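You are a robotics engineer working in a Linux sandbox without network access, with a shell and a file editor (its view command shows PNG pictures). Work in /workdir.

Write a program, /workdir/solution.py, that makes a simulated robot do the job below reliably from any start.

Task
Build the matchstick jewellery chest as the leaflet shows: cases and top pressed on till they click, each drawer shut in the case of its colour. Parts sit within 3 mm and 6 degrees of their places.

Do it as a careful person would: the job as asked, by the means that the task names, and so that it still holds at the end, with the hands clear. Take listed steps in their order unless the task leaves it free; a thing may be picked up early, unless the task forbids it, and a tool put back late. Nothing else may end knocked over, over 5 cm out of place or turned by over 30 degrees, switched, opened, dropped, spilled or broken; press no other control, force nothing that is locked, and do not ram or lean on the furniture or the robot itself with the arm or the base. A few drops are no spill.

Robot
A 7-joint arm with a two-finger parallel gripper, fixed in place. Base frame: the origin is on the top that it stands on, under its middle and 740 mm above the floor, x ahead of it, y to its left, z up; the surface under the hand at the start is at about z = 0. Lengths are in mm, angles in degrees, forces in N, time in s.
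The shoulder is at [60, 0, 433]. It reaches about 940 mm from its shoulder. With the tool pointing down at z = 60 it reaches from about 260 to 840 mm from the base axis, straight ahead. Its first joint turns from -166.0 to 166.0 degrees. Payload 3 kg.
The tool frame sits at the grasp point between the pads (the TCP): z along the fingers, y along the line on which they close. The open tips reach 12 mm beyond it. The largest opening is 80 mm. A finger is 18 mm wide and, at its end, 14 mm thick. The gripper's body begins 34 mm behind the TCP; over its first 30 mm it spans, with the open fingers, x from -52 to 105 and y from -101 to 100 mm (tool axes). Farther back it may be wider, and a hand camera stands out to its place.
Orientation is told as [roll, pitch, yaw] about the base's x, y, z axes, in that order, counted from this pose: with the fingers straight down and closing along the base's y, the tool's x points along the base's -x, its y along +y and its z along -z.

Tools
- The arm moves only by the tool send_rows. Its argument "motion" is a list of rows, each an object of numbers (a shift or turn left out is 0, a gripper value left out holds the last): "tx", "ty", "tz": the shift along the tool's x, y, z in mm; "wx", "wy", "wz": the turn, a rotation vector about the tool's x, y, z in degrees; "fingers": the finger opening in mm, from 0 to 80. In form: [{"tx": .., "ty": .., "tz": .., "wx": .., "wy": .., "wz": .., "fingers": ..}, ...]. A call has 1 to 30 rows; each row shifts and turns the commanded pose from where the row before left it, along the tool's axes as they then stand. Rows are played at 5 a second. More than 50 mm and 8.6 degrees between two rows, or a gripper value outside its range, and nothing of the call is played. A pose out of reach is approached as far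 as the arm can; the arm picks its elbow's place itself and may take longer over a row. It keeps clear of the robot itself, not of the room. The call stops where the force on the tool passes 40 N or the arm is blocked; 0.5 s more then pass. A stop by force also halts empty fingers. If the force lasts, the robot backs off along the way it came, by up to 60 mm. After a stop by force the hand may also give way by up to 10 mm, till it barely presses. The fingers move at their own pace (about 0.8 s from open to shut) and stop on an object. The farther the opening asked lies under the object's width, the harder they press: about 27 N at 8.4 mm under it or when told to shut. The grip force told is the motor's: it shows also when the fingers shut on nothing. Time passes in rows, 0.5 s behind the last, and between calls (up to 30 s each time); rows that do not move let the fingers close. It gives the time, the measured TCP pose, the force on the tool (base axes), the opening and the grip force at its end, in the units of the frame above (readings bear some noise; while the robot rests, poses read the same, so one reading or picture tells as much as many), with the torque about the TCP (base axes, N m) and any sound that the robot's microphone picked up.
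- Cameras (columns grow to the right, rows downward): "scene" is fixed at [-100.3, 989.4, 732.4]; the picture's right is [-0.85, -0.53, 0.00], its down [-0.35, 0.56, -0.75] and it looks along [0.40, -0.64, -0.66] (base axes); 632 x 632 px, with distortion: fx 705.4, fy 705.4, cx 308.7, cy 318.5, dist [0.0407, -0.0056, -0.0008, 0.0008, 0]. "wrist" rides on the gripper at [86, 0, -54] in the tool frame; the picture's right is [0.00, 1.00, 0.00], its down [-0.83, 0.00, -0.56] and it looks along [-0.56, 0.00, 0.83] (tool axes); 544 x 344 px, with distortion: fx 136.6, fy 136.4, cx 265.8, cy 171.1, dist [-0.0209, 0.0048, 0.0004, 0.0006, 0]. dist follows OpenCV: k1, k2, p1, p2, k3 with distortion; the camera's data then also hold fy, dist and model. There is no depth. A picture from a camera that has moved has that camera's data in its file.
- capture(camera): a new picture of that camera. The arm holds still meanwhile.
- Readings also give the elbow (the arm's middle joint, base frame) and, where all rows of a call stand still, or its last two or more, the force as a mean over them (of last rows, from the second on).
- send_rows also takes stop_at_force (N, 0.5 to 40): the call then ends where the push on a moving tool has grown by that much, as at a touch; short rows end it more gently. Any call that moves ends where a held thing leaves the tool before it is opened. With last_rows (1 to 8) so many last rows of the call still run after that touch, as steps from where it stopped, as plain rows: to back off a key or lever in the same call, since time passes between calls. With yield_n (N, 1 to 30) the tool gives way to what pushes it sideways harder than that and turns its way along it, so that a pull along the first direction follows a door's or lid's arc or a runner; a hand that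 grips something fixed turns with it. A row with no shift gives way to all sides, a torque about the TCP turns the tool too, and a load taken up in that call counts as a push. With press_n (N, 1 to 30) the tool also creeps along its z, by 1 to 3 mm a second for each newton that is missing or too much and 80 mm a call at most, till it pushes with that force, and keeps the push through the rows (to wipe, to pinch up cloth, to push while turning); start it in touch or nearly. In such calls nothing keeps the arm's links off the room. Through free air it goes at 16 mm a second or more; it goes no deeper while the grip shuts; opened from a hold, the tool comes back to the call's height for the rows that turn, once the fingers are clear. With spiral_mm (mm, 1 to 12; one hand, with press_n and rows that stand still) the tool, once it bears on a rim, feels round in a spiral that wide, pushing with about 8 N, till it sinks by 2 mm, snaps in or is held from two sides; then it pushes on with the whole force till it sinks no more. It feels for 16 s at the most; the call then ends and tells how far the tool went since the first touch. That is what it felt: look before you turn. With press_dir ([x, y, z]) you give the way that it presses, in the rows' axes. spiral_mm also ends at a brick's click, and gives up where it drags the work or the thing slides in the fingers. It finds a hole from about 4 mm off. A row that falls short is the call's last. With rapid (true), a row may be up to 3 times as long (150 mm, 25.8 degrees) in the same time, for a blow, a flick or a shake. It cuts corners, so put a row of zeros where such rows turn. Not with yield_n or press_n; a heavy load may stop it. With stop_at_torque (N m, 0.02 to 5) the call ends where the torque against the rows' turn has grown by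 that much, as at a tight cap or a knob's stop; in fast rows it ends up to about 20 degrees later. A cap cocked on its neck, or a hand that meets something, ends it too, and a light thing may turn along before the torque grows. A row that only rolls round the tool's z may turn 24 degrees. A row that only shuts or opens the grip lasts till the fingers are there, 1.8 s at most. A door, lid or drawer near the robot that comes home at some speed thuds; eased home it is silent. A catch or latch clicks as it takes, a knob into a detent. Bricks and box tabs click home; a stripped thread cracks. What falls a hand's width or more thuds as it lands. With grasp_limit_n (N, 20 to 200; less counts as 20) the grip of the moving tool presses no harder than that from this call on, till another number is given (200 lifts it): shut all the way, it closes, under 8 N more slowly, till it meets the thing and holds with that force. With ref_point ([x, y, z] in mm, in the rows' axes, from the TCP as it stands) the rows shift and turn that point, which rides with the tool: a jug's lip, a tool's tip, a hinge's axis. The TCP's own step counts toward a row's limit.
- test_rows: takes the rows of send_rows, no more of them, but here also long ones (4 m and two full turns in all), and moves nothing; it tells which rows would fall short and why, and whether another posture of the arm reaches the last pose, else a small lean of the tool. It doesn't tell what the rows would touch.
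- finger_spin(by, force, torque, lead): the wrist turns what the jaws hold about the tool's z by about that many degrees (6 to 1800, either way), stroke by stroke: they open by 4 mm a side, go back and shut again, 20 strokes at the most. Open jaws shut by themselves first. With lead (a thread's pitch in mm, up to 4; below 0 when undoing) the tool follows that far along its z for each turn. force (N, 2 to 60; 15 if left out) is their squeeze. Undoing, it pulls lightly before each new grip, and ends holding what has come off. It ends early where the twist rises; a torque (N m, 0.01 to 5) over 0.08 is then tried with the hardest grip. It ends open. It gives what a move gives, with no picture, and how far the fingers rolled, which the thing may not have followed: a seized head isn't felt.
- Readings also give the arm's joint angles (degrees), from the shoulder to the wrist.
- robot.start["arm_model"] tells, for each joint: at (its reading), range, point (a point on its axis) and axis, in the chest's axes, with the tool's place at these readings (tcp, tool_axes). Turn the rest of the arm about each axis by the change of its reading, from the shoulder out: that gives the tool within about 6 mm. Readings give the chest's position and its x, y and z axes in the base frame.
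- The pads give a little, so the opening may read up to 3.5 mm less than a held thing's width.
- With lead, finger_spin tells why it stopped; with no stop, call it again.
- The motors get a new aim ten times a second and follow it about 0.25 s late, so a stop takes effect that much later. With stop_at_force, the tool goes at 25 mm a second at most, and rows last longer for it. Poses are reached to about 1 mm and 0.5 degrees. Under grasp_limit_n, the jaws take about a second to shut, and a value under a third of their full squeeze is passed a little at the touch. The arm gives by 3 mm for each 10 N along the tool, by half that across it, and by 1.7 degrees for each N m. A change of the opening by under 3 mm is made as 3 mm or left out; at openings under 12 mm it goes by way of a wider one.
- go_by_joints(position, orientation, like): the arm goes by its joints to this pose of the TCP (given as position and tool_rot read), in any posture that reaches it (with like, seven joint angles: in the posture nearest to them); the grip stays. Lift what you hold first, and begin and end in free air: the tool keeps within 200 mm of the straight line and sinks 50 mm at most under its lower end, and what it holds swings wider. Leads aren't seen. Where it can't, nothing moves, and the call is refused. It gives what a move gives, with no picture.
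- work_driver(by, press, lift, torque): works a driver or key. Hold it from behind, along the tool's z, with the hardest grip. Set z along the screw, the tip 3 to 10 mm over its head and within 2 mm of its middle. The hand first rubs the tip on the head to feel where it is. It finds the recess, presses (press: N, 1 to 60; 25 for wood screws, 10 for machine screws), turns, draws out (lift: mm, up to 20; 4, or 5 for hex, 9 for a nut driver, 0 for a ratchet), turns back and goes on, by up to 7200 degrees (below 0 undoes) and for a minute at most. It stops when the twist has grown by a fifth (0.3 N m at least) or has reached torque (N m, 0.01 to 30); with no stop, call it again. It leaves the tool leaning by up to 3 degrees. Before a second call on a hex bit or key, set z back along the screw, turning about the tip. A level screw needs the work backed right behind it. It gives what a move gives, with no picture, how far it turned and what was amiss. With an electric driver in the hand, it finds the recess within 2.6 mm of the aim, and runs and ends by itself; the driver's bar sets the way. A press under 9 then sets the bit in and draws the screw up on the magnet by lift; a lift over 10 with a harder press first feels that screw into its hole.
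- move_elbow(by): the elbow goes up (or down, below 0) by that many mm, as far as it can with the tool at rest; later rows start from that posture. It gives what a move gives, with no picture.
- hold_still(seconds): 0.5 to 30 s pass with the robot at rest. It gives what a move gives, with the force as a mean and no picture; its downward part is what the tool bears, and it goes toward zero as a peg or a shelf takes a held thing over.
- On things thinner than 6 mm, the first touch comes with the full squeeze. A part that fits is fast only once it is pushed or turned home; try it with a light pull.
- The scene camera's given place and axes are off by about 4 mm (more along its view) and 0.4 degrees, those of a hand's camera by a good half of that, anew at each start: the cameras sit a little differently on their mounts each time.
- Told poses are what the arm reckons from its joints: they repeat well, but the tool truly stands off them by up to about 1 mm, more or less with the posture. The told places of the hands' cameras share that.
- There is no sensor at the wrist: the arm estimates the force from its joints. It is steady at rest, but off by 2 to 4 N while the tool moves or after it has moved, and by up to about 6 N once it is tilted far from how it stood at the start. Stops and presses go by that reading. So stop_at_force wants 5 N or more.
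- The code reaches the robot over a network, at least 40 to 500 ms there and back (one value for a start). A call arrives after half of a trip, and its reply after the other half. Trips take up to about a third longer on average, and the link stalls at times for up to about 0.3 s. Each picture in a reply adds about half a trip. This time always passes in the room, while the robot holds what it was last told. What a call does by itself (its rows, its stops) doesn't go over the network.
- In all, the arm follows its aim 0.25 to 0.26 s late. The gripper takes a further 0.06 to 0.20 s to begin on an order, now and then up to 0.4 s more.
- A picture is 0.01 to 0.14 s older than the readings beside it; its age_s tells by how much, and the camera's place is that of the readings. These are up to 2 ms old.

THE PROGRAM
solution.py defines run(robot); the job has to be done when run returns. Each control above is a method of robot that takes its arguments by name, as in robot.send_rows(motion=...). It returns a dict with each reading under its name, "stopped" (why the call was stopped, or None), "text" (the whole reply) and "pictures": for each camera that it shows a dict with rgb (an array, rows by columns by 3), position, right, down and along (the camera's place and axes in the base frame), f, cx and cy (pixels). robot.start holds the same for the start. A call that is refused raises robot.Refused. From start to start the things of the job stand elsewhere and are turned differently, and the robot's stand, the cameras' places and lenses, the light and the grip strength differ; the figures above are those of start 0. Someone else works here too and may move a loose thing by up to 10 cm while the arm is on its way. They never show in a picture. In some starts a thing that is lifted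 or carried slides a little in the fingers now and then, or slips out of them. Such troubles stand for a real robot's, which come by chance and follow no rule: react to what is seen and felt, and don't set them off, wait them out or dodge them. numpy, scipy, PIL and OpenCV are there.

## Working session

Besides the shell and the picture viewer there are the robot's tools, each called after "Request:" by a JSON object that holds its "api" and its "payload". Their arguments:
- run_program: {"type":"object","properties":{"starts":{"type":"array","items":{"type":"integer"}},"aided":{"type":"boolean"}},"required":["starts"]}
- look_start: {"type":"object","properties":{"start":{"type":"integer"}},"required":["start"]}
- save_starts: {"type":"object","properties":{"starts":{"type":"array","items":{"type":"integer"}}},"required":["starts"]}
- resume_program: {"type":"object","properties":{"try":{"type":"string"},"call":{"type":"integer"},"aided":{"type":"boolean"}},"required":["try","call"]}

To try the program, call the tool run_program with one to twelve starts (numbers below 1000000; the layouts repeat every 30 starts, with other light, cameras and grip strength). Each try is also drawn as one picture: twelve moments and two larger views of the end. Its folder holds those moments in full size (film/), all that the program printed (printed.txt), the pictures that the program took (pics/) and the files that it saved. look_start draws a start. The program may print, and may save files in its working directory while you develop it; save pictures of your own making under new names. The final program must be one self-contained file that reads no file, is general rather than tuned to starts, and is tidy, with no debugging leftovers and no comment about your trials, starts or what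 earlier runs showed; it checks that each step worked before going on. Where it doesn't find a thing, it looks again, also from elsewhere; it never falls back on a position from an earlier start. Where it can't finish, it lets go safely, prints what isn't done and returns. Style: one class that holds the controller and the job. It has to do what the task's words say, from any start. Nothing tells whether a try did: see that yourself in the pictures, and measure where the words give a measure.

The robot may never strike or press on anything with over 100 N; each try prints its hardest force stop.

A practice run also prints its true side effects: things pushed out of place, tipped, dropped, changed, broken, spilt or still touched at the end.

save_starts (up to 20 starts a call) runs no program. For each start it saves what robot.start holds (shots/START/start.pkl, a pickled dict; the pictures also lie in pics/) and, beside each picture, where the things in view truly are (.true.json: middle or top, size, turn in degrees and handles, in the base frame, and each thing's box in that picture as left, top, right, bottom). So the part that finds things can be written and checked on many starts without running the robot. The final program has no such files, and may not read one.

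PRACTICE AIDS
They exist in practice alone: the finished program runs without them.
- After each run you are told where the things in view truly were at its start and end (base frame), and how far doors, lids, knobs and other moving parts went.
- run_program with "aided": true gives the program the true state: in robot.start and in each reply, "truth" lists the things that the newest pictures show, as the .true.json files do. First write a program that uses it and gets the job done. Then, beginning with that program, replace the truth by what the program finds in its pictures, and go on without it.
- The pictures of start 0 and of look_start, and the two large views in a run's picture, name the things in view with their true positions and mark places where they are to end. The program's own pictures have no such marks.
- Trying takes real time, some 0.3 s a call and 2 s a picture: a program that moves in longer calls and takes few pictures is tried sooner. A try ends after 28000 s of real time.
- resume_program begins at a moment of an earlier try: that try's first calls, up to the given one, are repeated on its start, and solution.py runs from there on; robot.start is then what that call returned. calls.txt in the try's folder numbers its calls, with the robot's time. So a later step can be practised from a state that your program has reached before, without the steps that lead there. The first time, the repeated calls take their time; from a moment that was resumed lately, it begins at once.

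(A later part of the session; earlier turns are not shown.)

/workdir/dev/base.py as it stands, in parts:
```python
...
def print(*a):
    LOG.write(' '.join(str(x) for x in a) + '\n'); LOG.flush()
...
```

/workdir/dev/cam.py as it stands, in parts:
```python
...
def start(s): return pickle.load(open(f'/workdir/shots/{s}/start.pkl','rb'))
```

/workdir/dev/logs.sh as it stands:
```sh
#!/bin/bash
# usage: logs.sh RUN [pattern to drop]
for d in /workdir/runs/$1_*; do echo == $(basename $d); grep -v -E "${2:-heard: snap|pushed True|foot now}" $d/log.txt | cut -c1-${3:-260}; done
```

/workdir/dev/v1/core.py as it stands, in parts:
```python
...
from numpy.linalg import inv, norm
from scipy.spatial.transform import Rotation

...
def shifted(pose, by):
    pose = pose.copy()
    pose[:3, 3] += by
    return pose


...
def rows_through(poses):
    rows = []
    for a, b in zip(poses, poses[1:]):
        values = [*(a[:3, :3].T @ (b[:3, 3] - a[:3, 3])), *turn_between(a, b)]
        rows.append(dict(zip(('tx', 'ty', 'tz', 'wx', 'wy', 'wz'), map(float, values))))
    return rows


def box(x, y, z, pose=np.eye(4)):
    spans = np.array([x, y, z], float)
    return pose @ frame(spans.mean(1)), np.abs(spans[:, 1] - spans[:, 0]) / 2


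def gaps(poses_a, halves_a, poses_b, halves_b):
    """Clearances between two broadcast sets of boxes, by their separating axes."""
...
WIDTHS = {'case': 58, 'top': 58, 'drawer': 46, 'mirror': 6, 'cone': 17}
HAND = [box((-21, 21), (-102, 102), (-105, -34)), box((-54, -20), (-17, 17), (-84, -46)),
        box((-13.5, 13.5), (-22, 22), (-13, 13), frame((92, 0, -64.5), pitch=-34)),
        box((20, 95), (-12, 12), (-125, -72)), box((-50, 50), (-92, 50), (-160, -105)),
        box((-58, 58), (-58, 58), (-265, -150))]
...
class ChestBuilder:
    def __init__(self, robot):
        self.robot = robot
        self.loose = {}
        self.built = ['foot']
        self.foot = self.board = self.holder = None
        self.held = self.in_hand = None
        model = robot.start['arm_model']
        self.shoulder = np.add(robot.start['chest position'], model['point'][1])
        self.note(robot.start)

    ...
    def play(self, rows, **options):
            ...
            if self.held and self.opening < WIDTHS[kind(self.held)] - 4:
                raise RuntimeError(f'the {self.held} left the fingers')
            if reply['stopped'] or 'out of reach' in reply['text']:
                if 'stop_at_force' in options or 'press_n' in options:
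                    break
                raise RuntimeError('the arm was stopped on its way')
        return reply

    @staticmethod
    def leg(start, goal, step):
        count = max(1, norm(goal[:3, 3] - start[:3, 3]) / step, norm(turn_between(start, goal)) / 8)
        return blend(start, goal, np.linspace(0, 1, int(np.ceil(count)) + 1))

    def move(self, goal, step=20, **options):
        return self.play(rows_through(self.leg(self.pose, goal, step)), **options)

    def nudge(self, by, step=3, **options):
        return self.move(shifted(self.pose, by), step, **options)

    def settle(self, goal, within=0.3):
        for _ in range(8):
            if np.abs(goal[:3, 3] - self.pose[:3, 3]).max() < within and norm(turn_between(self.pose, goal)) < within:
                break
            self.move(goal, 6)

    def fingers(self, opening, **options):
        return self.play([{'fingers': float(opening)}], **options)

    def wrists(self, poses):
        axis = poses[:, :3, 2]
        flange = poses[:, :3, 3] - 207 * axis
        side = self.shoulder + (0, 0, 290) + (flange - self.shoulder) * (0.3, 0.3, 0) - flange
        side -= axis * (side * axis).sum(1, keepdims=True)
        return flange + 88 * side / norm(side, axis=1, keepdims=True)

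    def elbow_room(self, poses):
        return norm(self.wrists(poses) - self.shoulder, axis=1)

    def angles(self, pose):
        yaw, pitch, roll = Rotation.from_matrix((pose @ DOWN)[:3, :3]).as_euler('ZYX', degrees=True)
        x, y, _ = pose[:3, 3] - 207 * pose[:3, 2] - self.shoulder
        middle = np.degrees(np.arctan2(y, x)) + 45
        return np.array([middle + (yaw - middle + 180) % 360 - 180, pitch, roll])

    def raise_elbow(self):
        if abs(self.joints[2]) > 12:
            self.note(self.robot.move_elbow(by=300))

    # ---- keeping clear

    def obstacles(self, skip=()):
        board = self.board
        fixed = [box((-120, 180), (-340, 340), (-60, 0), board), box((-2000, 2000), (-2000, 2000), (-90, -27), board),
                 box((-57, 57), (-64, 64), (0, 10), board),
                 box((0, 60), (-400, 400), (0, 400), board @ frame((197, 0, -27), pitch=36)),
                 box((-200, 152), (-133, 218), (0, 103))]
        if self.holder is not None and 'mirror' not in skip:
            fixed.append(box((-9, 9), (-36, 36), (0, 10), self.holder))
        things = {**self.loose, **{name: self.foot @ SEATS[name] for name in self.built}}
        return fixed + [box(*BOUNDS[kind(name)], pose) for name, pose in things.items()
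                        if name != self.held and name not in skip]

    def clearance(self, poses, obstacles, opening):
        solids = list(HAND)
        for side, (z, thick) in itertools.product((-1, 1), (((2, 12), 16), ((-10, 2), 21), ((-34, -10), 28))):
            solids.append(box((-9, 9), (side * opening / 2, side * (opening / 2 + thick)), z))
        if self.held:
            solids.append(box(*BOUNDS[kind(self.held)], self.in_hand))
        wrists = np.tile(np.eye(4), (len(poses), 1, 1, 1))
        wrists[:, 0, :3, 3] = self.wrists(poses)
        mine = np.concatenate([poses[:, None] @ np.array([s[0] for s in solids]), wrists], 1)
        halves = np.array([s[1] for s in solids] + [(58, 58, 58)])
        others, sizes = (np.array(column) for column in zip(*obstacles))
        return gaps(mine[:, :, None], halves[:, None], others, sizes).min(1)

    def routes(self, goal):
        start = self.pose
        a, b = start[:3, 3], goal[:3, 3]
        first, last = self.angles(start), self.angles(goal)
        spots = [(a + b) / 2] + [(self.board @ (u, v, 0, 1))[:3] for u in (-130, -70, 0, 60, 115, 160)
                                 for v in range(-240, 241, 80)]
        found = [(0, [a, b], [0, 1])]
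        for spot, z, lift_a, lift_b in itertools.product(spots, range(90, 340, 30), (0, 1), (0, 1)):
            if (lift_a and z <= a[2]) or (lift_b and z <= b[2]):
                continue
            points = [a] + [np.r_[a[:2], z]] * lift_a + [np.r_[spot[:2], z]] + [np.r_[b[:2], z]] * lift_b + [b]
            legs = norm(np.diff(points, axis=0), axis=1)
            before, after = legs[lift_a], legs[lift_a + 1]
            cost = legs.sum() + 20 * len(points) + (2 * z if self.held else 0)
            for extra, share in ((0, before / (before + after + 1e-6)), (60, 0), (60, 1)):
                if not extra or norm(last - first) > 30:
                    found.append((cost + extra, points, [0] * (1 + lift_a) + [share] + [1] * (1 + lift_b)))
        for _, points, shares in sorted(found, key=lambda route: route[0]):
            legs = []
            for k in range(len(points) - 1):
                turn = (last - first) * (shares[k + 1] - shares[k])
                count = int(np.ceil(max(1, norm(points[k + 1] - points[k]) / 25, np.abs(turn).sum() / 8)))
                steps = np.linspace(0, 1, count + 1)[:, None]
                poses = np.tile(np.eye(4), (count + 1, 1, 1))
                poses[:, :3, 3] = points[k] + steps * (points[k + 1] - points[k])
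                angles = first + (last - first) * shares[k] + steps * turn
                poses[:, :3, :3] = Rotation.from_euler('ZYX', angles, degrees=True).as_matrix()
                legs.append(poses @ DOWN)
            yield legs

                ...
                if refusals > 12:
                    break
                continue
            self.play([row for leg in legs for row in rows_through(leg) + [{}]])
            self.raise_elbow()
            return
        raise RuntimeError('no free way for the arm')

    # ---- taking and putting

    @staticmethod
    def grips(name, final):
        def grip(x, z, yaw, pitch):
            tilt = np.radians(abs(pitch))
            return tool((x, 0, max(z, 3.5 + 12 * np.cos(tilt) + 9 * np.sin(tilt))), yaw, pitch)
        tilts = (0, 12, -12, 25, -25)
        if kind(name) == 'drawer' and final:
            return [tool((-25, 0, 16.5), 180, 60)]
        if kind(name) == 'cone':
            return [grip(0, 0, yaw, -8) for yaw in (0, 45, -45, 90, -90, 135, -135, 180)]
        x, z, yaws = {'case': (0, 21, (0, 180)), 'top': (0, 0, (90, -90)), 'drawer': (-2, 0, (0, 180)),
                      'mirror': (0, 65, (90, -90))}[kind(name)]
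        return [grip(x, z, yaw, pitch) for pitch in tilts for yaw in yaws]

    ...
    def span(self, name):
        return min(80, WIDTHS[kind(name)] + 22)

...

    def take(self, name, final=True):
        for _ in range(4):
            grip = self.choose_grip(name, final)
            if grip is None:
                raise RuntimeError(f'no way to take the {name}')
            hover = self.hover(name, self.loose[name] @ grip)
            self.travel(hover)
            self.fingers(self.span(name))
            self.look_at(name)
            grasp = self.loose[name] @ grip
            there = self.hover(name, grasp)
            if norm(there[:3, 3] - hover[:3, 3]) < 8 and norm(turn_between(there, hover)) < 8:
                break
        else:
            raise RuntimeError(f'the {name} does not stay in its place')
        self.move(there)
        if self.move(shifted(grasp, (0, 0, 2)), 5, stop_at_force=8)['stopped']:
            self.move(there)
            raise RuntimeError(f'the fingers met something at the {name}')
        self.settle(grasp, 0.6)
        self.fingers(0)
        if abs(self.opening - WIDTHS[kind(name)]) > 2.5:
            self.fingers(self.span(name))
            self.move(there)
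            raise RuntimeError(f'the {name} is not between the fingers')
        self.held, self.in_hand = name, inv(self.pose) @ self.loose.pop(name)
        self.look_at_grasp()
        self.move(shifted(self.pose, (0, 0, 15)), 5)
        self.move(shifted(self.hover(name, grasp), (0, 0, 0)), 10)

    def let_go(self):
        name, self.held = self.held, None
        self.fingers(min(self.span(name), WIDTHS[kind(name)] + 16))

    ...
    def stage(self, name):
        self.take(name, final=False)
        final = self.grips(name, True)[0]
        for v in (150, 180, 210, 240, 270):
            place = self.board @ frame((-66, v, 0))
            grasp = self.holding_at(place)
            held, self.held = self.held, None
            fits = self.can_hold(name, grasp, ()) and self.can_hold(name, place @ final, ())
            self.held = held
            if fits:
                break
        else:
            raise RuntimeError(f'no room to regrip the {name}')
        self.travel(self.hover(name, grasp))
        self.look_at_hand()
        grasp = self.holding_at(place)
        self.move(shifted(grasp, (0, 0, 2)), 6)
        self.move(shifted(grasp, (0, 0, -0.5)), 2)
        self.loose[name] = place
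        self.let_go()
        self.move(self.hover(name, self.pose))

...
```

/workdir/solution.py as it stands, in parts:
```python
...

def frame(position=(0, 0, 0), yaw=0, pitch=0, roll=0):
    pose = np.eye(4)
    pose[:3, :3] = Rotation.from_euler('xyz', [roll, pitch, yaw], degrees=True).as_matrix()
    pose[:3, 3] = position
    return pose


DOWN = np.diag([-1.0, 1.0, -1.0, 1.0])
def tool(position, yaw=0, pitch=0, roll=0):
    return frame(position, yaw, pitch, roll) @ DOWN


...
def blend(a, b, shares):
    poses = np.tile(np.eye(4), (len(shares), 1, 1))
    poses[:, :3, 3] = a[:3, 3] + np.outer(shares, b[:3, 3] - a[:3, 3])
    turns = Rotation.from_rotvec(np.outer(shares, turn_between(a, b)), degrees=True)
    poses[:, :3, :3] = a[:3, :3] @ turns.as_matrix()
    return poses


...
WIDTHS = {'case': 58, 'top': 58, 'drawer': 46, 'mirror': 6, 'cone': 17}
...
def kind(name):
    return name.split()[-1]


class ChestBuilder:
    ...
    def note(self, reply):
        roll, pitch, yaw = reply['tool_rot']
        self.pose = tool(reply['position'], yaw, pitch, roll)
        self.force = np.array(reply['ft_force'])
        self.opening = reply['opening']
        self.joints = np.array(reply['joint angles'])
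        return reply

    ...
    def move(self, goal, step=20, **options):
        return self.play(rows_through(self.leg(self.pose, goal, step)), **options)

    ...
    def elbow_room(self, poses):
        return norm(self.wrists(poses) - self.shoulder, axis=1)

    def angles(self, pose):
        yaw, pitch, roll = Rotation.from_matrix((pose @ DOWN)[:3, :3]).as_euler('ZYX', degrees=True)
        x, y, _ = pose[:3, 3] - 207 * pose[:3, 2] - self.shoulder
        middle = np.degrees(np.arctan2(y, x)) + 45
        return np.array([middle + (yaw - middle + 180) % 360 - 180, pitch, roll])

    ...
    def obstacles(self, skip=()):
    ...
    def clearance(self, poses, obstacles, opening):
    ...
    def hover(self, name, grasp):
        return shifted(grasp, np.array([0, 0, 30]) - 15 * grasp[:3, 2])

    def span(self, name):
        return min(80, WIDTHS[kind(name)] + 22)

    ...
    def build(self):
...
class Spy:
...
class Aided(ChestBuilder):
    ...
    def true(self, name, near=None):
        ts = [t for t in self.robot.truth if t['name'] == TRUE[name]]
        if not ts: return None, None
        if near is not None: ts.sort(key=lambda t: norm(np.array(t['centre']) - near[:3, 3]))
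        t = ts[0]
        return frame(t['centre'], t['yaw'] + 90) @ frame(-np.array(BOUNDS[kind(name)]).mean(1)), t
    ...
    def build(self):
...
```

Request:
{"api": "run_program", "payload": {"starts": [15,1,9,10], "aided": true}}

```text
start 15: the program ran to its end; ended at 222 s after 184 calls; force stops 0; side effects: none; picture: runs/015_start15/film.png
truly, at the start (base frame, mm): red little drawer middle [328.0, 130.0, 36.0], turned -90.0 degrees; green little drawer middle [228.0, 230.0, 36.0], turned -90.0 degrees; blue little drawer middle [228.0, 130.0, 36.0], turned -90.0 degrees; yellow little drawer middle [328.0, 230.0, 36.0], turned -90.0 degrees; little mirror middle [429.0, 375.0, 60.0], turned -90.0 degrees; ring cone middle [425.0, 125.0, 45.0], turned -90.0 degrees; ring cone middle [425.0, 70.0, 45.0], turned -90.0 degrees; red drawer case middle [237.0, 655.0, 44.0], turned -90.0 degrees; green drawer case middle [367.0, 535.0, 44.0], turned -90.0 degrees; blue drawer case middle [237.0, 535.0, 44.0], turned -90.0 degrees; yellow drawer case middle [367.0, 655.0, 44.0], turned -90.0 degrees; chest top middle [425.0, 215.0, 40.0], turned -90.0 degrees; jewellery chest leaflet middle [582.0, 403.0, 133.0], turned -90.0 degrees; drawer work board middle [317.0, 375.0, 19.0], turned -90.0 degrees; chest foot middle [287.0, 375.0, 36.0], turned -90.0 degrees
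truly, at the end (base frame, mm): red little drawer middle [328.0, 130.0, 36.0], turned -90.0 degrees; green little drawer middle [228.0, 230.0, 36.0], turned -90.0 degrees; blue little drawer middle [228.0, 130.0, 36.0], turned -90.0 degrees; yellow little drawer middle [328.0, 230.0, 36.0], turned -90.0 degrees; little mirror middle [429.0, 375.0, 60.0], turned -90.0 degrees; ring cone middle [425.0, 125.0, 45.0], turned -90.0 degrees; ring cone middle [425.0, 70.0, 45.0], turned -90.0 degrees; red drawer case middle [287.0, 375.0, 58.0], turned -90.0 degrees; green drawer case middle [287.0, 375.0, 88.0], turned -90.0 degrees; blue drawer case middle [287.0, 375.0, 118.0], turned -90.0 degrees; yellow drawer case middle [287.0, 375.0, 148.0], turned -90.0 degrees; chest top middle [425.0, 215.0, 40.0], turned -90.0 degrees; chest foot middle [287.0, 375.0, 36.0], turned -90.0 degrees; drawer work board middle [317.0, 375.0, 19.0], turned -90.0 degrees; jewellery chest leaflet middle [582.0, 403.0, 133.0], turned -90.0 degrees

start 1: the program ran to its end; ended at 168 s after 188 calls; force stops 0; side effects: none; picture: runs/015_start1/film.png
truly, at the start (base frame, mm): red little drawer middle [359.0, -34.0, 36.0], turned -135.0 degrees; green little drawer middle [360.0, 107.0, 36.0], turned -135.0 degrees; blue little drawer middle [289.0, 36.0, 36.0], turned -135.0 degrees; yellow little drawer middle [430.0, 36.0, 36.0], turned -135.0 degrees; little mirror middle [604.0, 68.0, 60.0], turned -135.0 degrees; ring cone middle [424.0, -106.0, 45.0], turned -135.0 degrees; ring cone middle [385.0, -145.0, 45.0], turned -135.0 degrees; red drawer case middle [666.0, 401.0, 44.0], turned -135.0 degrees; green drawer case middle [673.0, 225.0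, 44.0], turned -135.0 degrees; blue drawer case middle [581.0, 317.0, 44.0], turned -135.0 degrees; yellow drawer case middle [758.0, 310.0, 44.0], turned -135.0 degrees; chest top middle [488.0, -43.0, 40.0], turned -135.0 degrees; jewellery chest leaflet middle [747.0, -15.0, 133.0], turned -137.0 degrees; chest foot middle [503.0, 168.0, 36.0], turned -135.0 degrees; drawer work board middle [525.0, 147.0, 19.0], turned -135.0 degrees
truly, at the end (base frame, mm): red little drawer middle [359.0, -34.0, 36.0], turned -135.0 degrees; green little drawer middle [360.0, 107.0, 36.0], turned -135.0 degrees; blue little drawer middle [289.0, 36.0, 36.0], turned -135.0 degrees; yellow little drawer middle [430.0, 36.0, 36.0], turned -135.0 degrees; little mirror middle [604.0, 68.0, 60.0], turned -135.0 degrees; ring cone middle [424.0, -106.0, 45.0], turned -135.0 degrees; ring cone middle [385.0, -145.0, 45.0], turned -135.0 degrees; red drawer case middle [503.0, 168.0, 58.0], turned -135.0 degrees; green drawer case middle [503.0, 168.0, 88.0], turned -135.0 degrees; blue drawer case middle [503.0, 168.0, 118.0], turned -135.0 degrees; yellow drawer case middle [503.0, 168.0, 148.0], turned -135.0 degrees; chest top middle [488.0, -43.0, 40.0], turned -135.0 degrees; chest foot middle [503.0, 168.0, 36.0], turned -135.0 degrees; drawer work board middle [525.0, 147.0, 19.0], turned -135.0 degrees; jewellery chest leaflet middle [747.0, -15.0, 133.0], turned -137.0 degrees

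start 9: the program ran to its end; ended at 174 s after 182 calls; force stops 0; side effects: none; picture: runs/015_start9/film.png
truly, at the start (base frame, mm): red little drawer middle [230.0, -228.0, 36.0], turned 180.0 degrees; green little drawer middle [330.0, -128.0, 36.0], turned 180.0 degrees; blue little drawer middle [230.0, -128.0, 36.0], turned 180.0 degrees; yellow little drawer middle [330.0, -228.0, 36.0], turned 180.0 degrees; little mirror middle [475.0, -329.0, 60.0], turned 180.0 degrees; ring cone middle [225.0, -325.0, 45.0], turned 180.0 degrees; ring cone middle [170.0, -325.0, 45.0], turned 180.0 degrees; red drawer case middle [755.0, -137.0, 44.0], turned 180.0 degrees; green drawer case middle [635.0, -267.0, 44.0], turned 180.0 degrees; blue drawer case middle [635.0, -137.0, 44.0], turned 180.0 degrees; yellow drawer case middle [755.0, -267.0, 44.0], turned 180.0 degrees; chest top middle [315.0, -325.0, 40.0], turned 180.0 degrees; chest foot middle [475.0, -187.0, 36.0], turned 180.0 degrees; drawer work board middle [475.0, -217.0, 19.0], turned 180.0 degrees; jewellery chest leaflet middle [515.0, -497.0, 133.0], turned -180.0 degrees
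truly, at the end (base frame, mm): red little drawer middle [230.0, -228.0, 36.0], turned 180.0 degrees; green little drawer middle [330.0, -128.0, 36.0], turned 180.0 degrees; blue little drawer middle [230.0, -128.0, 36.0], turned 180.0 degrees; yellow little drawer middle [330.0, -228.0, 36.0], turned 180.0 degrees; little mirror middle [475.0, -329.0, 60.0], turned 180.0 degrees; ring cone middle [225.0, -325.0, 45.0], turned -180.0 degrees; ring cone middle [170.0, -325.0, 45.0], turned -180.0 degrees; red drawer case middle [475.0, -187.0, 58.0], turned -180.0 degrees; green drawer case middle [475.0, -187.0, 88.0], turned 180.0 degrees; blue drawer case middle [475.0, -187.0, 118.0], turned 180.0 degrees; yellow drawer case middle [475.0, -187.0, 148.0], turned 180.0 degrees; chest top middle [315.0, -325.0, 40.0], turned 180.0 degrees; chest foot middle [475.0, -187.0, 36.0], turned 180.0 degrees; drawer work board middle [475.0, -217.0, 19.0], turned 180.0 degrees; jewellery chest leaflet middle [515.0, -497.0, 133.0], turned -180.0 degrees

start 10: the program ran to its end; ended at 166 s after 170 calls; force stops 0; side effects: none; picture: runs/015_start10/film.png
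truly, at the start (base frame, mm): red little drawer middle [278.0, 180.0, 36.0], turned -90.0 degrees; green little drawer middle [178.0, 280.0, 36.0], turned -90.0 degrees; blue little drawer middle [178.0, 180.0, 36.0], turned -90.0 degrees; yellow little drawer middle [278.0, 280.0, 36.0], turned -90.0 degrees; little mirror middle [379.0, 425.0, 60.0], turned -90.0 degrees; ring cone middle [375.0, 175.0, 45.0], turned -90.0 degrees; ring cone middle [375.0, 120.0, 45.0], turned -90.0 degrees; red drawer case middle [187.0, 705.0, 44.0], turned -90.0 degrees; green drawer case middle [317.0, 585.0, 44.0], turned -90.0 degrees; blue drawer case middle [187.0, 585.0, 44.0], turned -90.0 degrees; yellow drawer case middle [317.0, 705.0, 44.0], turned -90.0 degrees; chest top middle [375.0, 265.0, 40.0], turned -90.0 degrees; chest foot middle [237.0, 425.0, 36.0], turned -90.0 degrees; drawer work board middle [267.0, 425.0, 19.0], turned -90.0 degrees; jewellery chest leaflet middle [545.0, 338.0, 133.0], turned -91.0 degrees
truly, at the end (base frame, mm): red little drawer middle [278.0, 180.0, 36.0], turned -90.0 degrees; green little drawer middle [178.0, 280.0, 36.0], turned -90.0 degrees; blue little drawer middle [178.0, 180.0, 36.0], turned -90.0 degrees; yellow little drawer middle [278.0, 280.0, 36.0], turned -90.0 degrees; little mirror middle [379.0, 425.0, 60.0], turned -90.0 degrees; ring cone middle [375.0, 175.0, 45.0], turned -90.0 degrees; ring cone middle [375.0, 120.0, 45.0], turned -90.0 degrees; red drawer case middle [237.0, 425.0, 58.0], turned -90.0 degrees; green drawer case middle [237.0, 425.0, 88.0], turned -90.0 degrees; blue drawer case middle [237.0, 425.0, 118.0], turned -90.0 degrees; yellow drawer case middle [237.0, 425.0, 148.0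], turned -90.0 degrees; chest top middle [375.0, 265.0, 40.0], turned -90.0 degrees; chest foot middle [237.0, 425.0, 36.0], turned -90.0 degrees; drawer work board middle [267.0, 425.0, 19.0], turned -90.0 degrees; jewellery chest leaflet middle [545.0, 338.0, 133.0], turned -91.0 degrees
```

```bash
cd /workdir; dev/logs.sh 015 'heard: snap|pushed True|foot now|DONE .* case'
```

```text
== 015_start1
TROUBLE top no way to take the top #185 t 165 [503.1 168.3 197.8] [ 40.  14. -18. 142.  10.  24.  58.]
== 015_start10
TROUBLE top no way to take the top #167 t 163 [237.  424.2 197.9] [ 84.  12. -15. 145.   8.  24.  62.]
== 015_start15
  #32 46s send_rows [237.2, 655.1, 93.1] [-0.8, -1.0, -0.6] 0.0 ['stopped in row 4: the held thing left the tool; the commanded pose is now the measured one']
TROUBLE red case the red case left the fingers #32 t 46 [237.2 655.1  93.1] [ 90.  54. -17.  91.  23.  38.  62.]
   lies {'name': 'red drawer case', 'centre': [235.0, 657.0, 44.0], 'size': [58.0, 58.0, 34.0], 'yaw': -88.0, 'tilt': 0, 'foot_top_z': [27.0, 61.0]} hand [-49.8 280.   65.9]
TROUBLE top no way to take the top #181 t 218 [286.9 374.6 198.7] [ 77.  10. -17. 149.   6.  22.  54.]
== 015_start9
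TROUBLE top no way to take the top #179 t 171 [ 474.4 -187.6  198.5] [-10.  12. -14. 146.   7.  23.  61.]
```

```bash
cd /workdir/dev/v1; cat > fake.py <<'E'
import sys,json,pickle,os
os.chdir('/workdir/tmp'); sys.path.insert(0,'/workdir')
from solution import *
class Fake:
    def __init__(s,n):
        s.start=pickle.load(open(f'/workdir/shots/{n}/start.pkl','rb')); s.start['truth']=json.load(open(f'/workdir/shots/{n}/pics/000_scene.true.json'))['things']
        s.pose=tool(s.start['position']); s.op=80; s.path=[]; s.b=None
    def rep(s,text=''):
        r=Rotation.from_matrix((s.pose@DOWN)[:3,:3]).as_euler('xyz',degrees=True)
        return {'position':list(s.pose[:3,3]),'tool_rot':list(r),'ft_force':[0,0,0],'opening':s.op,'joint angles':[0]*7,'stopped':None,'text':text,'time_s':0}
    def send_rows(s,motion,**kw):
        for r in motion:
            T=np.eye(4); T[:3,3]=[r.get(k,0) for k in ('tx','ty','tz')]; T[:3,:3]=Rotation.from_rotvec([r.get(k,0) for k in ('wx','wy','wz')],degrees=True).as_matrix()
            assert norm(T[:3,3])<=50 and Rotation.from_matrix(T[:3,:3]).magnitude()<np.radians(8.6)
            s.pose=s.pose@T
            if 'fingers' in r: s.op=max(r['fingers'],s.w)
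        return s.rep()
    def test_rows(s,motion): return {'text':''}
class B(Aided):
    def snap(s,*a): pass
    def look_at(s,n): s.robot.r.w=WIDTHS[kind(n)]
    def look_at_grasp(s): pass
    def look_at_hand(s): pass
    def look_at_chest(s): pass
    def check(s,n,ok): print('done',n)
    def let_go(s): s.robot.r.w=0; super().let_go()
    def push_down(s,goal,*a): s.move(goal); return True
    def routes(s,goal):
        for k,l in enumerate(super().routes(goal)): s.lastroute=(k,l); yield l
    def travel(s,goal):
        t=time.process_time(); super().travel(goal); k,l=s.lastroute
        print('   %s k=%d %.1fs'%(s.held,k,time.process_time()-t),*[str((inv(s.board)@x[-1])[:3,3].round().astype(int))+str(s.angles(x[-1])[:2].round().astype(int)) for x in l])
    def can_hold(s,name,grasp,skip):
        ok=super().can_hold(name,grasp,skip)
        if not ok and len(sys.argv)>2:
            poses=blend(grasp,s.hover(name,grasp),np.linspace(0,1,4)); f=s.clearance(poses,s.obstacles(skip),s.span(name)).min(0)
            print('   no',name,s.angles(grasp)[:2].round(),[(i,round(x,1)) for i,x in enumerate(f) if x<4],s.elbow_room(poses).min().round())
        return ok
f=Fake(int(sys.argv[1])); f.w=0; b=B(Spy(f))
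try: b.build()
except Exception: print(traceback.format_exc()[-600:])
print(open('log.txt').read()[-300:])
E
python3 fake.py 10 v | tail -22
```

```text
   no top [270. -25.] [(0, np.float64(3.5)), (9, np.float64(3.0)), (10, np.float64(-1.0))] 416.0
Error(f'no way to take the {name}')
RuntimeError: no way to take the top

During handling of the above exception, another exception occurred:

Traceback (most recent call last):
  File "/workdir/dev/v1/fake.py", line 40, in <module>
    try: b.build()
         ~~~~~~~^^
  File "/workdir/solution.py", line 529, in build
    self.note(self.robot.hold_still(seconds=1.5)); self.snap('trouble'); self.snap('trouble', 'scene')
              ^^^^^^^^^^^^^^^^^^^^^
  File "/workdir/solution.py", line 444, in __getattr__
    f = getattr(s.r, k)
AttributeError: 'Fake' object has no attribute 'hold_still'

0, 0] 58 ['']
  #73 0s send_rows [np.float64(237.0), np.float64(425.0), np.float64(152.3)] [0, 0, 0] 74.0 ['']
  #74 0s send_rows [np.float64(237.0), np.float64(425.0), np.float64(197.29999999999993)] [0, 0, 0] 74.0 ['']
TROUBLE top no way to take the top #74 t 0 [237.  425.  197.3] [0 0 0 0 0 0 0]
```

```bash
cd /workdir/dev/v1; python3 - <<'E'
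s=open('core.py').read()
s=s.replace("return min(80, WIDTHS[kind(name)] + 22)","return WIDTHS[kind(name)] + 13")
s=s.replace("self.fingers(min(self.span(name), WIDTHS[kind(name)] + 16))","self.fingers(self.span(name))")
open('core.py','w').write(s)
s=open('fake.py').read()
s=s.replace("def rep(s,text='')","def rep(s,text='time_s')").replace("return {'text':''}","return {'text':'time_s'}")
open('fake.py','w').write(s)
E
cat core.py aid.py > /workdir/solution.py; python3 fake.py 10 v | sed 's/np.float64//g' | tail -62 | cut -c1-200
```

```text
   None k=0 0.0s [  0   0 220][0 0]
   None k=0 0.0s [ 0  0 75][-30   0]
   None k=0 0.0s [ 0  0 75][45  0]
   None k=0 0.0s [ 0  0 75][120   0]
   None k=0 0.0s [ 0  0 75][195   0]
   None k=0 0.0s [-50 280  66][0 0]
   red case k=21 0.1s [-25 140  93][0 0] [ 0  0 59][0 0]
done red case
   None k=2 0.0s [40 80 93][0 0] [ 80 160  66][0 0]
   green case k=10 0.0s [40 80 93][0 0] [ 0  0 89][0 0]
done green case
   None k=4 0.0s [-25  80 123][0 0] [-50 160  66][0 0]
   blue case k=27 0.1s [-25  80 123][0 0] [  0   0 119][0 0]
done blue case
   None k=12 0.0s [  0  80 153][0 0] [ 80 280  66][0 0]
   yellow case k=78 0.1s [  0  80 153][0 0] [  0   0 149][0 0]
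done yellow case
   None k=21 0.1s [ 60 -80 183][34  0] [ 138 -160   60][90  0]
   top k=144 0.2s [ 60 -80 183][90  0] [  0   0 174][90  0]
done top
   no red drawer [180.  60.] [(0, (-7.3)), (4, (-47.5)), (6, (1.3)), (7, (-26.3))] 240.0
   no red drawer [0. 0.] [(0, (3.5))] 242.0
   no red drawer [180.   0.] [(0, (3.5))] 242.0
   None k=27 0.1s [  0 -80 213][66  3] [  49 -245   62][ 0 12]
   red drawer k=1080 1.1s [160 240 213][ 0 12] [-65 150  62][ 0 12]
   None k=0 0.0s [-104  150   54][180  60]
   red drawer k=1 0.0s [-102   75   63][180  60] [-100    0   46][180  60]
done red drawer
   no green drawer [180.  60.] [(0, (2.7)), (4, (-40.0))] 309.0
   no green drawer [0. 0.] [(0, (3.5))] 258.0
   no green drawer [180.   0.] [(0, (3.5)), (16, (4.0))] 258.0
   no green drawer [ 0. 12.] [(0, (3.5)), (16, (1.0))] 276.0
   no green drawer [180.  12.] [(0, (3.5)), (4, (-2.9))] 255.0
   no green drawer [  0. -12.] [(0, (3.5)), (4, (-2.9))] 255.0
   no green drawer [180. -12.] [(0, (3.5)), (16, (1.0))] 276.0
   no green drawer [ 0. 25.] [(0, (3.5)), (16, (1.0))] 304.0
   no green drawer [180.  25.] [(0, (3.5)), (4, (-17.3))] 264.0
   no green drawer [  0. -25.] [(0, (3.5)), (4, (-17.3))] 264.0
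   no green drawer [180. -25.] [(0, (3.5)), (7, (0.5)), (16, (1.0))] 304.0
o way to take the {name}')
RuntimeError: no way to take the green drawer

During handling of the above exception, another exception occurred:

Traceback (most recent call last):
  File "/workdir/dev/v1/fake.py", line 40, in <module>
    try: b.build()
         ~~~~~~~^^
  File "/workdir/solution.py", line 529, in build
    self.note(self.robot.hold_still(seconds=1.5)); self.snap('trouble'); self.snap('trouble', 'scene')
              ^^^^^^^^^^^^^^^^^^^^^
  File "/workdir/solution.py", line 444, in __getattr__
    f = getattr(s.r, k)
AttributeError: 'Fake' object has no attribute 'hold_still'

TROUBLE green drawer no way to take the green drawer #129 t 0 [151. 425.  63.] [0 0 0 0 0 0 0]
```

```bash
cd /workdir/dev/v1; python3 - <<'E'
s=open('core.py').read()
a=s.index("    def routes(self, goal):"); b=s.index("    # ---- taking and putting")
s=s[:a]+'''    @staticmethod
    def poses_of(states):
        poses = np.tile(np.eye(4), (len(states), 1, 1))
        poses[:, :3, 3] = states[:, :3]
        poses[:, :3, :3] = Rotation.from_euler('ZYX', states[:, 3:], degrees=True).as_matrix()
        return poses @ DOWN

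    def sweep(self, a, b, step=25, turn=8):
        count = max(1, norm((b - a)[:3]) / step, np.abs(b - a)[3:].sum() / turn)
        return self.poses_of(np.linspace(a, b, int(np.ceil(count)) + 1))

    def plan(self, goal, room):
        """A low, short way to goal as a list of states: x, y, z, yaw, pitch, roll."""
        ends = np.array([self.pose, goal])
        first, last = (np.r_[pose[:3, 3], self.angles(pose)] for pose in ends)
        obstacles = self.obstacles() + [box((-120, 180), (-340, 340), (0, 22), self.board)]
        end_gaps, end_room = self.clearance(ends, obstacles, self.opening), self.elbow_room(ends)

        def free(poses):
            away = norm(poses[:, None, :3, 3] - ends[:, :3, 3], axis=2)
            wanted = np.minimum(15, (end_gaps - 2 + 0.15 * away[..., None]).min(1))
            return ((self.elbow_room(poses) > np.minimum(room, (end_room - 15 + 0.1 * away).min(1)))
                    & (self.clearance(poses, obstacles, self.opening) > wanted).all(1))

        if free(self.sweep(first, last, 15)).all():
            return [first, last]
        grid = np.mgrid[-160:161:40, -320:321:40, 50:321:30].reshape(3, -1).T
        points = np.r_[grid @ self.board[:3, :3].T + self.board[:3, 3],
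                       [end[:3] + (0, 0, up) for end in (first, last) for up in (15, 35, 60)]]
        before, after = (norm((points - end[:3])[:, :2], axis=1) + 1 for end in (first, last))
        share = np.clip(1.5 * before / (before + after) - 0.25, 0, 1)
        states = np.c_[points, first[3:] + np.outer(share, (last - first)[3:])]
        states = np.r_[[first, last], states[free(self.poses_of(states))]]
        lengths = cdist(states[:, :3], states[:, :3])
        u, v, z = ((states[:, :3] - self.board[:3, 3]) @ self.board[:3, :3]).T
        toll = 1 + bool(self.held) * (z / 100 + 2 * ((u < -90) | (u > 150) | (np.abs(v) > 310)))
        costs = np.where(lengths < 75, 1 + lengths * (toll + toll[:, None]), 0)
        for _ in range(60):
            previous = dijkstra(csr_matrix(costs), indices=1, return_predecessors=True)[1]
            if previous[0] < 0:
                return None
            way = [0]
            while way[-1] != 1:
                way.append(previous[way[-1]])
            blocked = [(i, j) for i, j in zip(way, way[1:]) if not free(self.sweep(states[i], states[j], 15)).all()]
            for i, j in blocked:
                costs[i, j] = costs[j, i] = 0
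            if not blocked:
                route = [way[0]]
                while route[-1] != 1:
                    route.append(next(j for j in way[::-1] if free(self.sweep(states[route[-1]], states[j], 15)).all()))
                return list(states[route])
        return None

    def travel(self, goal):
        for room in (290, 330, 250):
            route = self.plan(goal, room)
            if route is None:
                continue
            legs = list(zip(route, route[1:]))
            trial = [row for a, b in legs for row in rows_through(self.sweep(a, b, 150, 30))]
            if 'fall short' not in self.robot.test_rows(motion=trial[:30])['text']:
                self.play([row for a, b in legs for row in rows_through(self.sweep(a, b)) + [{}]])
                self.raise_elbow()
                return
        raise RuntimeError('no free way for the arm')

'''+s[b:]
s=s.replace("from scipy.spatial.transform","from scipy.sparse import csr_matrix\nfrom scipy.sparse.csgraph import dijkstra\nfrom scipy.spatial.distance import cdist\nfrom scipy.spatial.transform")
s=s.replace("box((-21, 21), (-102, 102), (-105, -34))","box((-21, 21), (-101, 101), (-100, -34))").replace("(-160, -105)","(-160, -100)")
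a=s.index("        x, z, yaws = {"); b=s.index("    def take(self")
s=s[:a]+'''        places, z, yaws = {'case': ((0,), 21, (0, 180)), 'top': ((0,), 0, (90, -90)),
                           'drawer': ((-2, -13, 9), 0, (0, 180)), 'mirror': ((0,), 65, (90, -90))}[kind(name)]
        return [grip(x, z, yaw, pitch) for pitch in tilts for x in places for yaw in yaws]

    def hover(self, name, grasp):
        return shifted(grasp, np.array([0, 0, 26]) - 12 * grasp[:3, 2])

    def span(self, name):
        return WIDTHS[kind(name)] + 13

    def comfort(self, name, grasp, skip):
        """How well the hand fits at a grasp and over it: under 0 it does not, 1 is ample."""
        poses = blend(grasp, self.hover(name, grasp), np.linspace(0, 1, 4))
        free = self.clearance(poses, self.obstacles(skip), self.span(name)).min(0)
        return min(1, free[0] - 1, (free[1:].min() - 2.5) / 5, (self.elbow_room(poses).min() - 230) / 50)

    def choose_grip(self, name, final):
        rated = [(self.comfort(name, self.loose[name] @ grip, (name,)), grip) for grip in self.grips(name, final)]
        comfort, grip = max(rated, key=lambda pair: round(pair[0], 1))
        return grip if comfort > 0 else None

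'''+s[b:]
s=s.replace("fits = self.can_hold(name, grasp, ()) and self.can_hold(name, place @ final, ())","fits = min(self.comfort(name, grasp, ()), self.comfort(name, place @ final, ())) > 0.8")
open('core.py','w').write(s)
s=open('fake.py').read()
a=s.index("    def routes"); b=s.index("f=Fake")
s=s[:a]+'''    def plan(s,goal,room):
        t=time.process_time(); r=super().plan(goal,room)
        print('   %s %.1fs'%(s.held,time.process_time()-t),*([str((inv(s.board)@np.r_[x[:3],1])[:3].round().astype(int))+str(x[3:5].round().astype(int)) for x in r[1:]] if r else ['NONE']))
        return r
    def choose_grip(s,name,final):
        g=super().choose_grip(name,final)
        if g is not None and s.comfort(name,s.loose[name]@g,(name,))<1: print('   comfort %.1f'%s.comfort(name,s.loose[name]@g,(name,)))
        return g
'''+s[b:]
open('fake.py','w').write(s)
E
cat core.py aid.py > /workdir/solution.py; python3 fake.py 10 v | sed 's/np.float64//g' | tail -62 | cut -c1-200
```

```text
   None 0.0s [  0   0 220][0 0]
   None 0.0s [ 0  0 75][-30   0]
   None 0.0s [ 0  0 75][45  0]
   None 0.0s [ 0  0 75][120   0]
   None 0.0s [ 0  0 75][195   0]
   None 0.5s [-40 240  80][0 0] [-50 280  59][0 0]
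   red case 0.4s [-40 200  80][0 0] [-40  40  80][0 0] [ 0  0 59][0 0]
done red case
   None 0.3s [40 80 80][0 0] [ 80 160  59][0 0]
   green case 0.4s [  0  40 110][0 0] [ 0  0 89][0 0]
done green case
   None 0.4s [-40  80 110][0 0] [-40 120 110][0 0] [-50 160  59][0 0]
   blue case 0.4s [  0  40 140][0 0] [  0   0 119][0 0]
done blue case
   None 0.4s [  0  80 140][0 0] [ 80 240  80][0 0] [ 80 280  59][0 0]
   yellow case 0.4s [  0  40 170][0 0] [  0   0 149][0 0]
done yellow case
   comfort 0.8
   None 0.4s [ 40 -40 170][14  0] [ 80 -80 170][50  0] [ 138 -160   54][90  0]
   top 0.4s [ 80 -80 170][90  0] [  0   0 174][90  0]
done top
   None 0.4s [  0 -80 200][70  3] [  59 -245   55][ 0 12]
   red drawer 0.5s [120 -80 110][ 0 12] [120  80 110][ 0 12] [ 80 160  80][ 0 12] [  0 160  80][ 0 12] [-55 150  55][ 0 12]
   None 0.0s [-101  150   48][180  60]
   red drawer 0.4s [-120   40   80][180  60] [-100    0   46][180  60]
done red drawer
   comfort 0.7
   None 0.4s NONE
   None 0.4s NONE
   None 0.4s NONE
meError('no free way for the arm')
RuntimeError: no free way for the arm

During handling of the above exception, another exception occurred:

Traceback (most recent call last):
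  File "/workdir/dev/v1/fake.py", line 37, in <module>
    try: b.build()
         ~~~~~~~^^
  File "/workdir/solution.py", line 544, in build
    self.note(self.robot.hold_still(seconds=1.5)); self.snap('trouble'); self.snap('trouble', 'scene')
              ^^^^^^^^^^^^^^^^^^^^^
  File "/workdir/solution.py", line 459, in __getattr__
    f = getattr(s.r, k)
AttributeError: 'Fake' object has no attribute 'hold_still'

TROUBLE green drawer no free way for the arm #129 t 0 [151. 425.  63.] [0 0 0 0 0 0 0]
```

```bash
cd /workdir/dev/v1; python3 - <<'E'
s=open('core.py').read()
a=s.index("        before, after = (norm((points"); b=s.index("        for _ in range(60):")
s=s[:a]+'''        turns = np.linspace(first[3:], last[3:], int(np.ceil(np.abs(last - first)[3:].sum() / 50 - 0.1)) + 1)
        states = np.array([np.r_[point, turn] for turn in turns for point in points])
        levels = np.repeat(np.arange(len(turns)), len(points))
        keep = np.concatenate([free(self.poses_of(part)) for part in np.split(states, len(turns))])
        states, levels = np.r_[[first, last], states[keep]], np.r_[0, len(turns) - 1, levels[keep]]
        nodes = np.c_[states[:, :3], 40 * levels]
        i, j = cKDTree(nodes).query_pairs(72, output_type='ndarray').T
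        u, v, z = ((states[:, :3] - self.board[:3, 3]) @ self.board[:3, :3]).T
        toll = 1 + bool(self.held) * (z / 100 + 2 * ((u < -90) | (u > 150) | (np.abs(v) > 310)))
        costs = 1 + norm(nodes[i] - nodes[j], axis=1) * (toll[i] + toll[j])
'''+s[b:]
s=s.replace("previous = dijkstra(csr_matrix(costs), indices=1, return_predecessors=True)[1]","graph = csr_matrix((costs, (i, j)), (len(nodes), len(nodes)))\n            previous = dijkstra(graph, directed=False, indices=1, return_predecessors=True)[1]")
s=s.replace('''            blocked = [(i, j) for i, j in zip(way, way[1:]) if not free(self.sweep(states[i], states[j], 15)).all()]
            for i, j in blocked:
                costs[i, j] = costs[j, i] = 0
''','''            blocked = [(a, b) for a, b in zip(way, way[1:]) if not free(self.sweep(states[a], states[b], 15)).all()]
            for a, b in blocked:
                costs[(i == min(a, b)) & (j == max(a, b))] = np.inf
''')
s=s.replace("route.append(next(j for j in way[::-1] if free(self.sweep(states[route[-1]], states[j], 15)).all()))","route.append(next(k for k in way[::-1] if free(self.sweep(states[route[-1]], states[k], 15)).all()))")
s=s.replace("from scipy.spatial.distance import cdist","from scipy.spatial import cKDTree")
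s=s.replace('''        return gaps(mine[:, :, None], halves[:, None], others, sizes).min(1)
''','''        inside = np.einsum('psok,okl->psol', mine[:, :, None, :3, 3] - others[:, :3, 3], others[:, :3, :3])
        result = (np.abs(inside) - sizes).max(-1) - norm(halves, axis=1)[:, None]
        p, s, o = np.nonzero(result < 20)
        result[p, s, o] = gaps(mine[p, s], halves[s], others[o], sizes[o])
        return np.minimum(result.min(1), 20)
''')
open('core.py','w').write(s)
E
cat core.py aid.py > /workdir/solution.py; python3 fake.py 10 v | sed 's/np.float64//g' | tail -n +19 | cut -c1-220
```

```text
   None 0.3s [ 40 -40 170][45  0] [ 80 -80 170][90  0] [ 138 -160   54][90  0]
   top 0.1s [ 80 -80 170][90  0] [  0   0 174][90  0]
done top
   None 0.3s [  0 -80 200][90  0] [  40 -160  110][45  6] [  59 -245   55][ 0 12]
   red drawer 0.2s [120 -80 110][ 0 12] [120  80 110][ 0 12] [ 80 160  80][ 0 12] [  0 160  80][ 0 12] [-55 150  55][ 0 12]
   None 0.0s [-101  150   48][180  60]
   red drawer 0.1s [-120   40   80][180  60] [-100    0   46][180  60]
done red drawer
   comfort 0.7
   None 0.2s [ -40 -120  110][180  60] [ -40 -160  110][180  60] [ -45 -145   55][180  12]
   green drawer 0.1s NONE
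   green drawer 0.1s NONE
   green drawer 0.1s NONE
meError('no free way for the arm')
RuntimeError: no free way for the arm

During handling of the above exception, another exception occurred:

Traceback (most recent call last):
  File "/workdir/dev/v1/fake.py", line 37, in <module>
    try: b.build()
         ~~~~~~~^^
  File "/workdir/solution.py", line 551, in build
    self.note(self.robot.hold_still(seconds=1.5)); self.snap('trouble'); self.snap('trouble', 'scene')
              ^^^^^^^^^^^^^^^^^^^^^
  File "/workdir/solution.py", line 466, in __getattr__
    f = getattr(s.r, k)
AttributeError: 'Fake' object has no attribute 'hold_still'

TROUBLE green drawer no free way for the arm #138 t 0 [191.5 280.   81.8] [0 0 0 0 0 0 0]
```

```bash
cd /workdir/dev/v1; python3 - <<'E'
s=open('core.py').read()
a=s.index("    def plan(self, goal, room):"); b=s.index("    # ---- taking and putting")
s=s[:a]+'''    def plan(self, goal, room, sway):
        """A low, short way to goal as a list of states: x, y, z, yaw, pitch, roll."""
        ends = np.array([self.pose, goal])
        first, last = (np.r_[pose[:3, 3], self.angles(pose)] for pose in ends)
        obstacles = self.obstacles() + [box((-120, 180), (-340, 340), (0, 22), self.board)]
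        end_gaps, end_room = self.clearance(ends, obstacles, self.opening), self.elbow_room(ends)

        def free(poses):
            away = norm(poses[:, None, :3, 3] - ends[:, :3, 3], axis=2)
            wanted = np.minimum(15, (end_gaps - 1.5 + 0.12 * away[..., None]).min(1))
            return ((self.elbow_room(poses) > np.minimum(room, (end_room - 15 + 0.1 * away).min(1)))
                    & (self.clearance(poses, obstacles, self.opening) > wanted).all(1))

        def passable(a, b):
            return free(self.sweep(a, b, 12, 5)).all()

        if passable(first, last):
            return [first, last]
        draw = self.random
        spread = draw.uniform((-170, -340, 40), (180, 340, 330), (5000, 3)) @ self.board[:3, :3].T + self.board[:3, 3]
        turns = first[3:] + np.clip(draw.uniform(-0.2, 1.2, (5000, 1)), 0, 1) * (last - first)[3:]
        turns += draw.normal(0, (sway, sway / 2, 0), turns.shape)
        near = [end + draw.normal(0, reach, (150, 6)) * (1, 1, 1, sway / 60, sway / 120, 0)
                for end in (first, last) for reach in (15, 40)]
        states = np.concatenate([np.c_[spread, turns], *near])
        states = np.r_[[first, last], states[free(self.poses_of(states))]]
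        lengths, neighbours = cKDTree(states).query(states, min(24, len(states)))
        i, j = np.repeat(np.arange(len(states)), neighbours.shape[1]), neighbours.ravel()
        u, v, z = ((states[:, :3] - self.board[:3, 3]) @ self.board[:3, :3]).T
        toll = 1 + bool(self.held) * (z / 100 + 2 * ((u < -90) | (u > 150) | (np.abs(v) > 310)))
        costs = 1 + lengths.ravel() * (toll[i] + toll[j])
        for _ in range(80):
            graph = csr_matrix((costs, (i, j)), (len(states), len(states)))
            previous = dijkstra(graph, directed=False, indices=1, return_predecessors=True)[1]
            if previous[0] < 0:
                return None
            way = [0]
            while way[-1] != 1:
                way.append(previous[way[-1]])
            blocked = [(a, b) for a, b in zip(way, way[1:]) if not passable(states[a], states[b])]
            for a, b in blocked:
                costs[(i == a) & (j == b) | (i == b) & (j == a)] = np.inf
            if not blocked:
                route = [0]
                while route[-1] != 1:
                    route.append(next(k for k in way[::-1] if passable(states[route[-1]], states[k])))
                return list(states[route])
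        return None

    def travel(self, goal):
        for room, sway in ((290, 0), (290, 20), (330, 30), (270, 40), (250, 50)):
            route = self.plan(goal, room, sway)
            if route is None:
                continue
            legs = list(zip(route, route[1:]))
            trial = [row for a, b in legs for row in rows_through(self.sweep(a, b, 150, 30))]
            if 'fall short' not in self.robot.test_rows(motion=trial[:30])['text']:
                self.play([row for a, b in legs for row in rows_through(self.sweep(a, b)) + [{}]])
                self.raise_elbow()
                return
        raise RuntimeError('no free way for the arm')

'''+s[b:]
s=s.replace("        self.loose = {}\n","        self.random = np.random.default_rng(0)\n        self.loose = {}\n")
s=s.replace('''    def hover(self, name, grasp):
        return shifted(grasp, np.array([0, 0, 26]) - 12 * grasp[:3, 2])
''','''    def hover(self, name, grasp):
        return shifted(grasp, (0, 0, LIFTS[kind(name)]))
''')
s=s.replace("HAND = [","LIFTS = {'case': 33, 'top': 29, 'drawer': 24, 'mirror': 22, 'cone': 39}\nHAND = [")
s=s.replace("(free[1:].min() - 2.5) / 5","(free[1:].min() - 1.5) / 4")
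open('core.py','w').write(s)
s=open('fake.py').read()
s=s.replace("def plan(s,goal,room):","def plan(s,goal,*a):").replace("super().plan(goal,room)","super().plan(goal,*a)")
open('fake.py','w').write(s)
E
cat core.py aid.py > /workdir/solution.py; python3 fake.py 10 v | sed 's/np.float64//g' | tail -n +19 | cut -c1-220
```

```text
   top 0.4s [ 61 -88 166][90  0] [ 45 -74 174][90  0] [  0   0 174][90  0]
done top
   comfort 1.0
   None 0.4s [ 38 -28 193][90  0] [ 47 -86 184][90  0] [  46 -245   41][ 0 12]
   red drawer 0.5s [148 -76 106][ 0 12] [142  63 101][ 0 12] [ 60 162  99][ 0 12] [-50 158  42][ 0 12] [-68 150  41][ 0 12]
   None 0.4s [-94 160  51][128  46] [-91 150  40][180  60]
   red drawer 0.4s [-119   41   59][180  60] [-100    0   46][180  60]
done red drawer
   comfort 0.8
   None 0.8s [-69 -64 105][180  45] [ -45 -129  103][180  54] [ -15 -166   86][180  60] [ -43 -145   41][180  12]
   green drawer 1.4s NONE
   green drawer 1.5s [ -43 -154   55][181  15] [  39 -172   70][179  34] [  83 -179  100][171   8] [140   5 122][160   5] [ 96 133  76][171   3] [ 82 179  98][171  10] [-57 210  41][180  12]
   None 0.3s [-91 203  51][180  60] [-91 210  40][180  60]
   green drawer 0.4s [-109   31   76][180  60] [-100    0   76][180  60]
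done green drawer
   comfort 0.5
   None 0.5s [ -84 -135  126][159  56] [ -72 -175  160][128  50] [ -53 -204  114][18 28] [ -43 -245   42][ 0 25]
   blue drawer 0.5s [ -19 -215   54][ 0 25] [  21 -190   55][ 0 25] [108 -70  92][ 0 25] [ 95  69 106][ 0 25] [ 52 153  75][ 0 25] [ 30 161  64][ 0 25] [-57 150  42][ 0 25]
   None 0.4s [-90 135  46][153  55] [-91 150  40][180  60]
   blue drawer 0.4s [-111   65   98][180  60] [-100    0  106][180  60]
done blue drawer
   None 0.5s [-91 -83 177][132  44] [ -58 -138  134][61 20] [ -14 -175   81][51 17] [  55 -150   39][0 0] [  57 -145   40][0 0]
   yellow drawer 0.5s [  75 -135   46][0 0] [128 -95 123][0 0] [129  20 152][0 0] [ 64 168 107][0 0] [-57 150  40][0 0]
   None 0.4s [-73 153  54][180  60] [-91 150  40][180  60]
   yellow drawer 0.4s [-114   48   81][180  60] [-112   -2  128][180  60] [-100    0  136][180  60]
done yellow drawer
   None 0.4s [-53 -23 190][180  60] [ 71  -7 195][107  11] [158   7 133][90  0] [142   0  87][90  0]
   mirror 0.5s [147   3 106][90  0] [145  19 137][90  0] [ 43   0 235][90  0] [ 20   0 234][90  0]
done mirror
   None 0.4s [ 32 -15 240][90  0] [ 65 -29 231][83 -1] [ 138 -250   56][45 -8]
   left cone 0.5s [ 119 -167  121][45 -8] [ 85 -85 202][ 0 -8] [ -1 -66 251][ 0 -8] [-16 -40 219][ 0 -8] [-12  27 197][ 0 -8]
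done left cone
   None 0.5s [-15  21 230][ 0 -8] [ 11 -12 238][ 0 -8] [ 47 -39 237][-9 -8] [ 117 -178  100][-14  -8] [ 138 -305   56][-45  -8]
   right cone 0.4s [  75 -113  131][ 0 -8] [  23 -104  190][-35  -8] [-14 -82 220][-31  -8] [-17 -55 205][ 0 -8] [-12 -27 197][ 0 -8]
done right cone
  travel 2.9s [180.  635.   68.1] [0 0 0 0 0 0 0]
ALL DONE
```

```bash
cd /workdir/dev/v1; python3 - <<'E'
s=open('core.py').read()
s=s.replace("def plan(self, goal, room, sway):","def plan(self, goal, room, sway, flare):").replace("end_gaps - 1.5 + 0.12 * away","end_gaps - 1.5 + flare * away")
s=s.replace('''        for room, sway in ((290, 0), (290, 20), (330, 30), (270, 40), (250, 50)):
            route = self.plan(goal, room, sway)''','''        for limits in ((290, 0, 0.3), (290, 15, 0.2), (290, 25, 0.1), (330, 30, 0.1), (270, 40, 0.05), (250, 50, 0)):
            route = self.plan(goal, *limits)''')
open('core.py','w').write(s)
E
cat core.py aid.py > /workdir/solution.py; for s in 10 15 1 9; do python3 fake.py $s v | sed 's/np.float64//g' | grep -E "NONE|comfort|done|DONE|TROU" | tr '\n' ';' | sed 's/  */ /g'; echo; done
```

```text
done red case;done green case;done blue case;done yellow case;done top; comfort 1.0;done red drawer; comfort 0.8; None 0.4s NONE; None 0.4s NONE; green drawer 0.5s NONE; green drawer 0.5s NONE;done green drawer; comfort 0.5;done blue drawer;done yellow drawer;done mirror;done left cone;done right cone;ALL DONE;
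done red case;done green case;done blue case;done yellow case;done top;done red drawer; comfort 0.7; None 0.8s NONE;done green drawer; comfort 0.7;done blue drawer;done yellow drawer;done mirror;done left cone;done right cone;ALL DONE;
done red case;done green case;done blue case;done yellow case;done top;done red drawer;done green drawer; comfort 0.8;done blue drawer;done yellow drawer;done mirror;done left cone;done right cone;ALL DONE;
done red case;done green case;done blue case;done yellow case;done top; comfort 1.0;done red drawer;done green drawer; comfort 0.5;done blue drawer;done yellow drawer;done mirror;done left cone; comfort 1.0;done right cone;ALL DONE;
```

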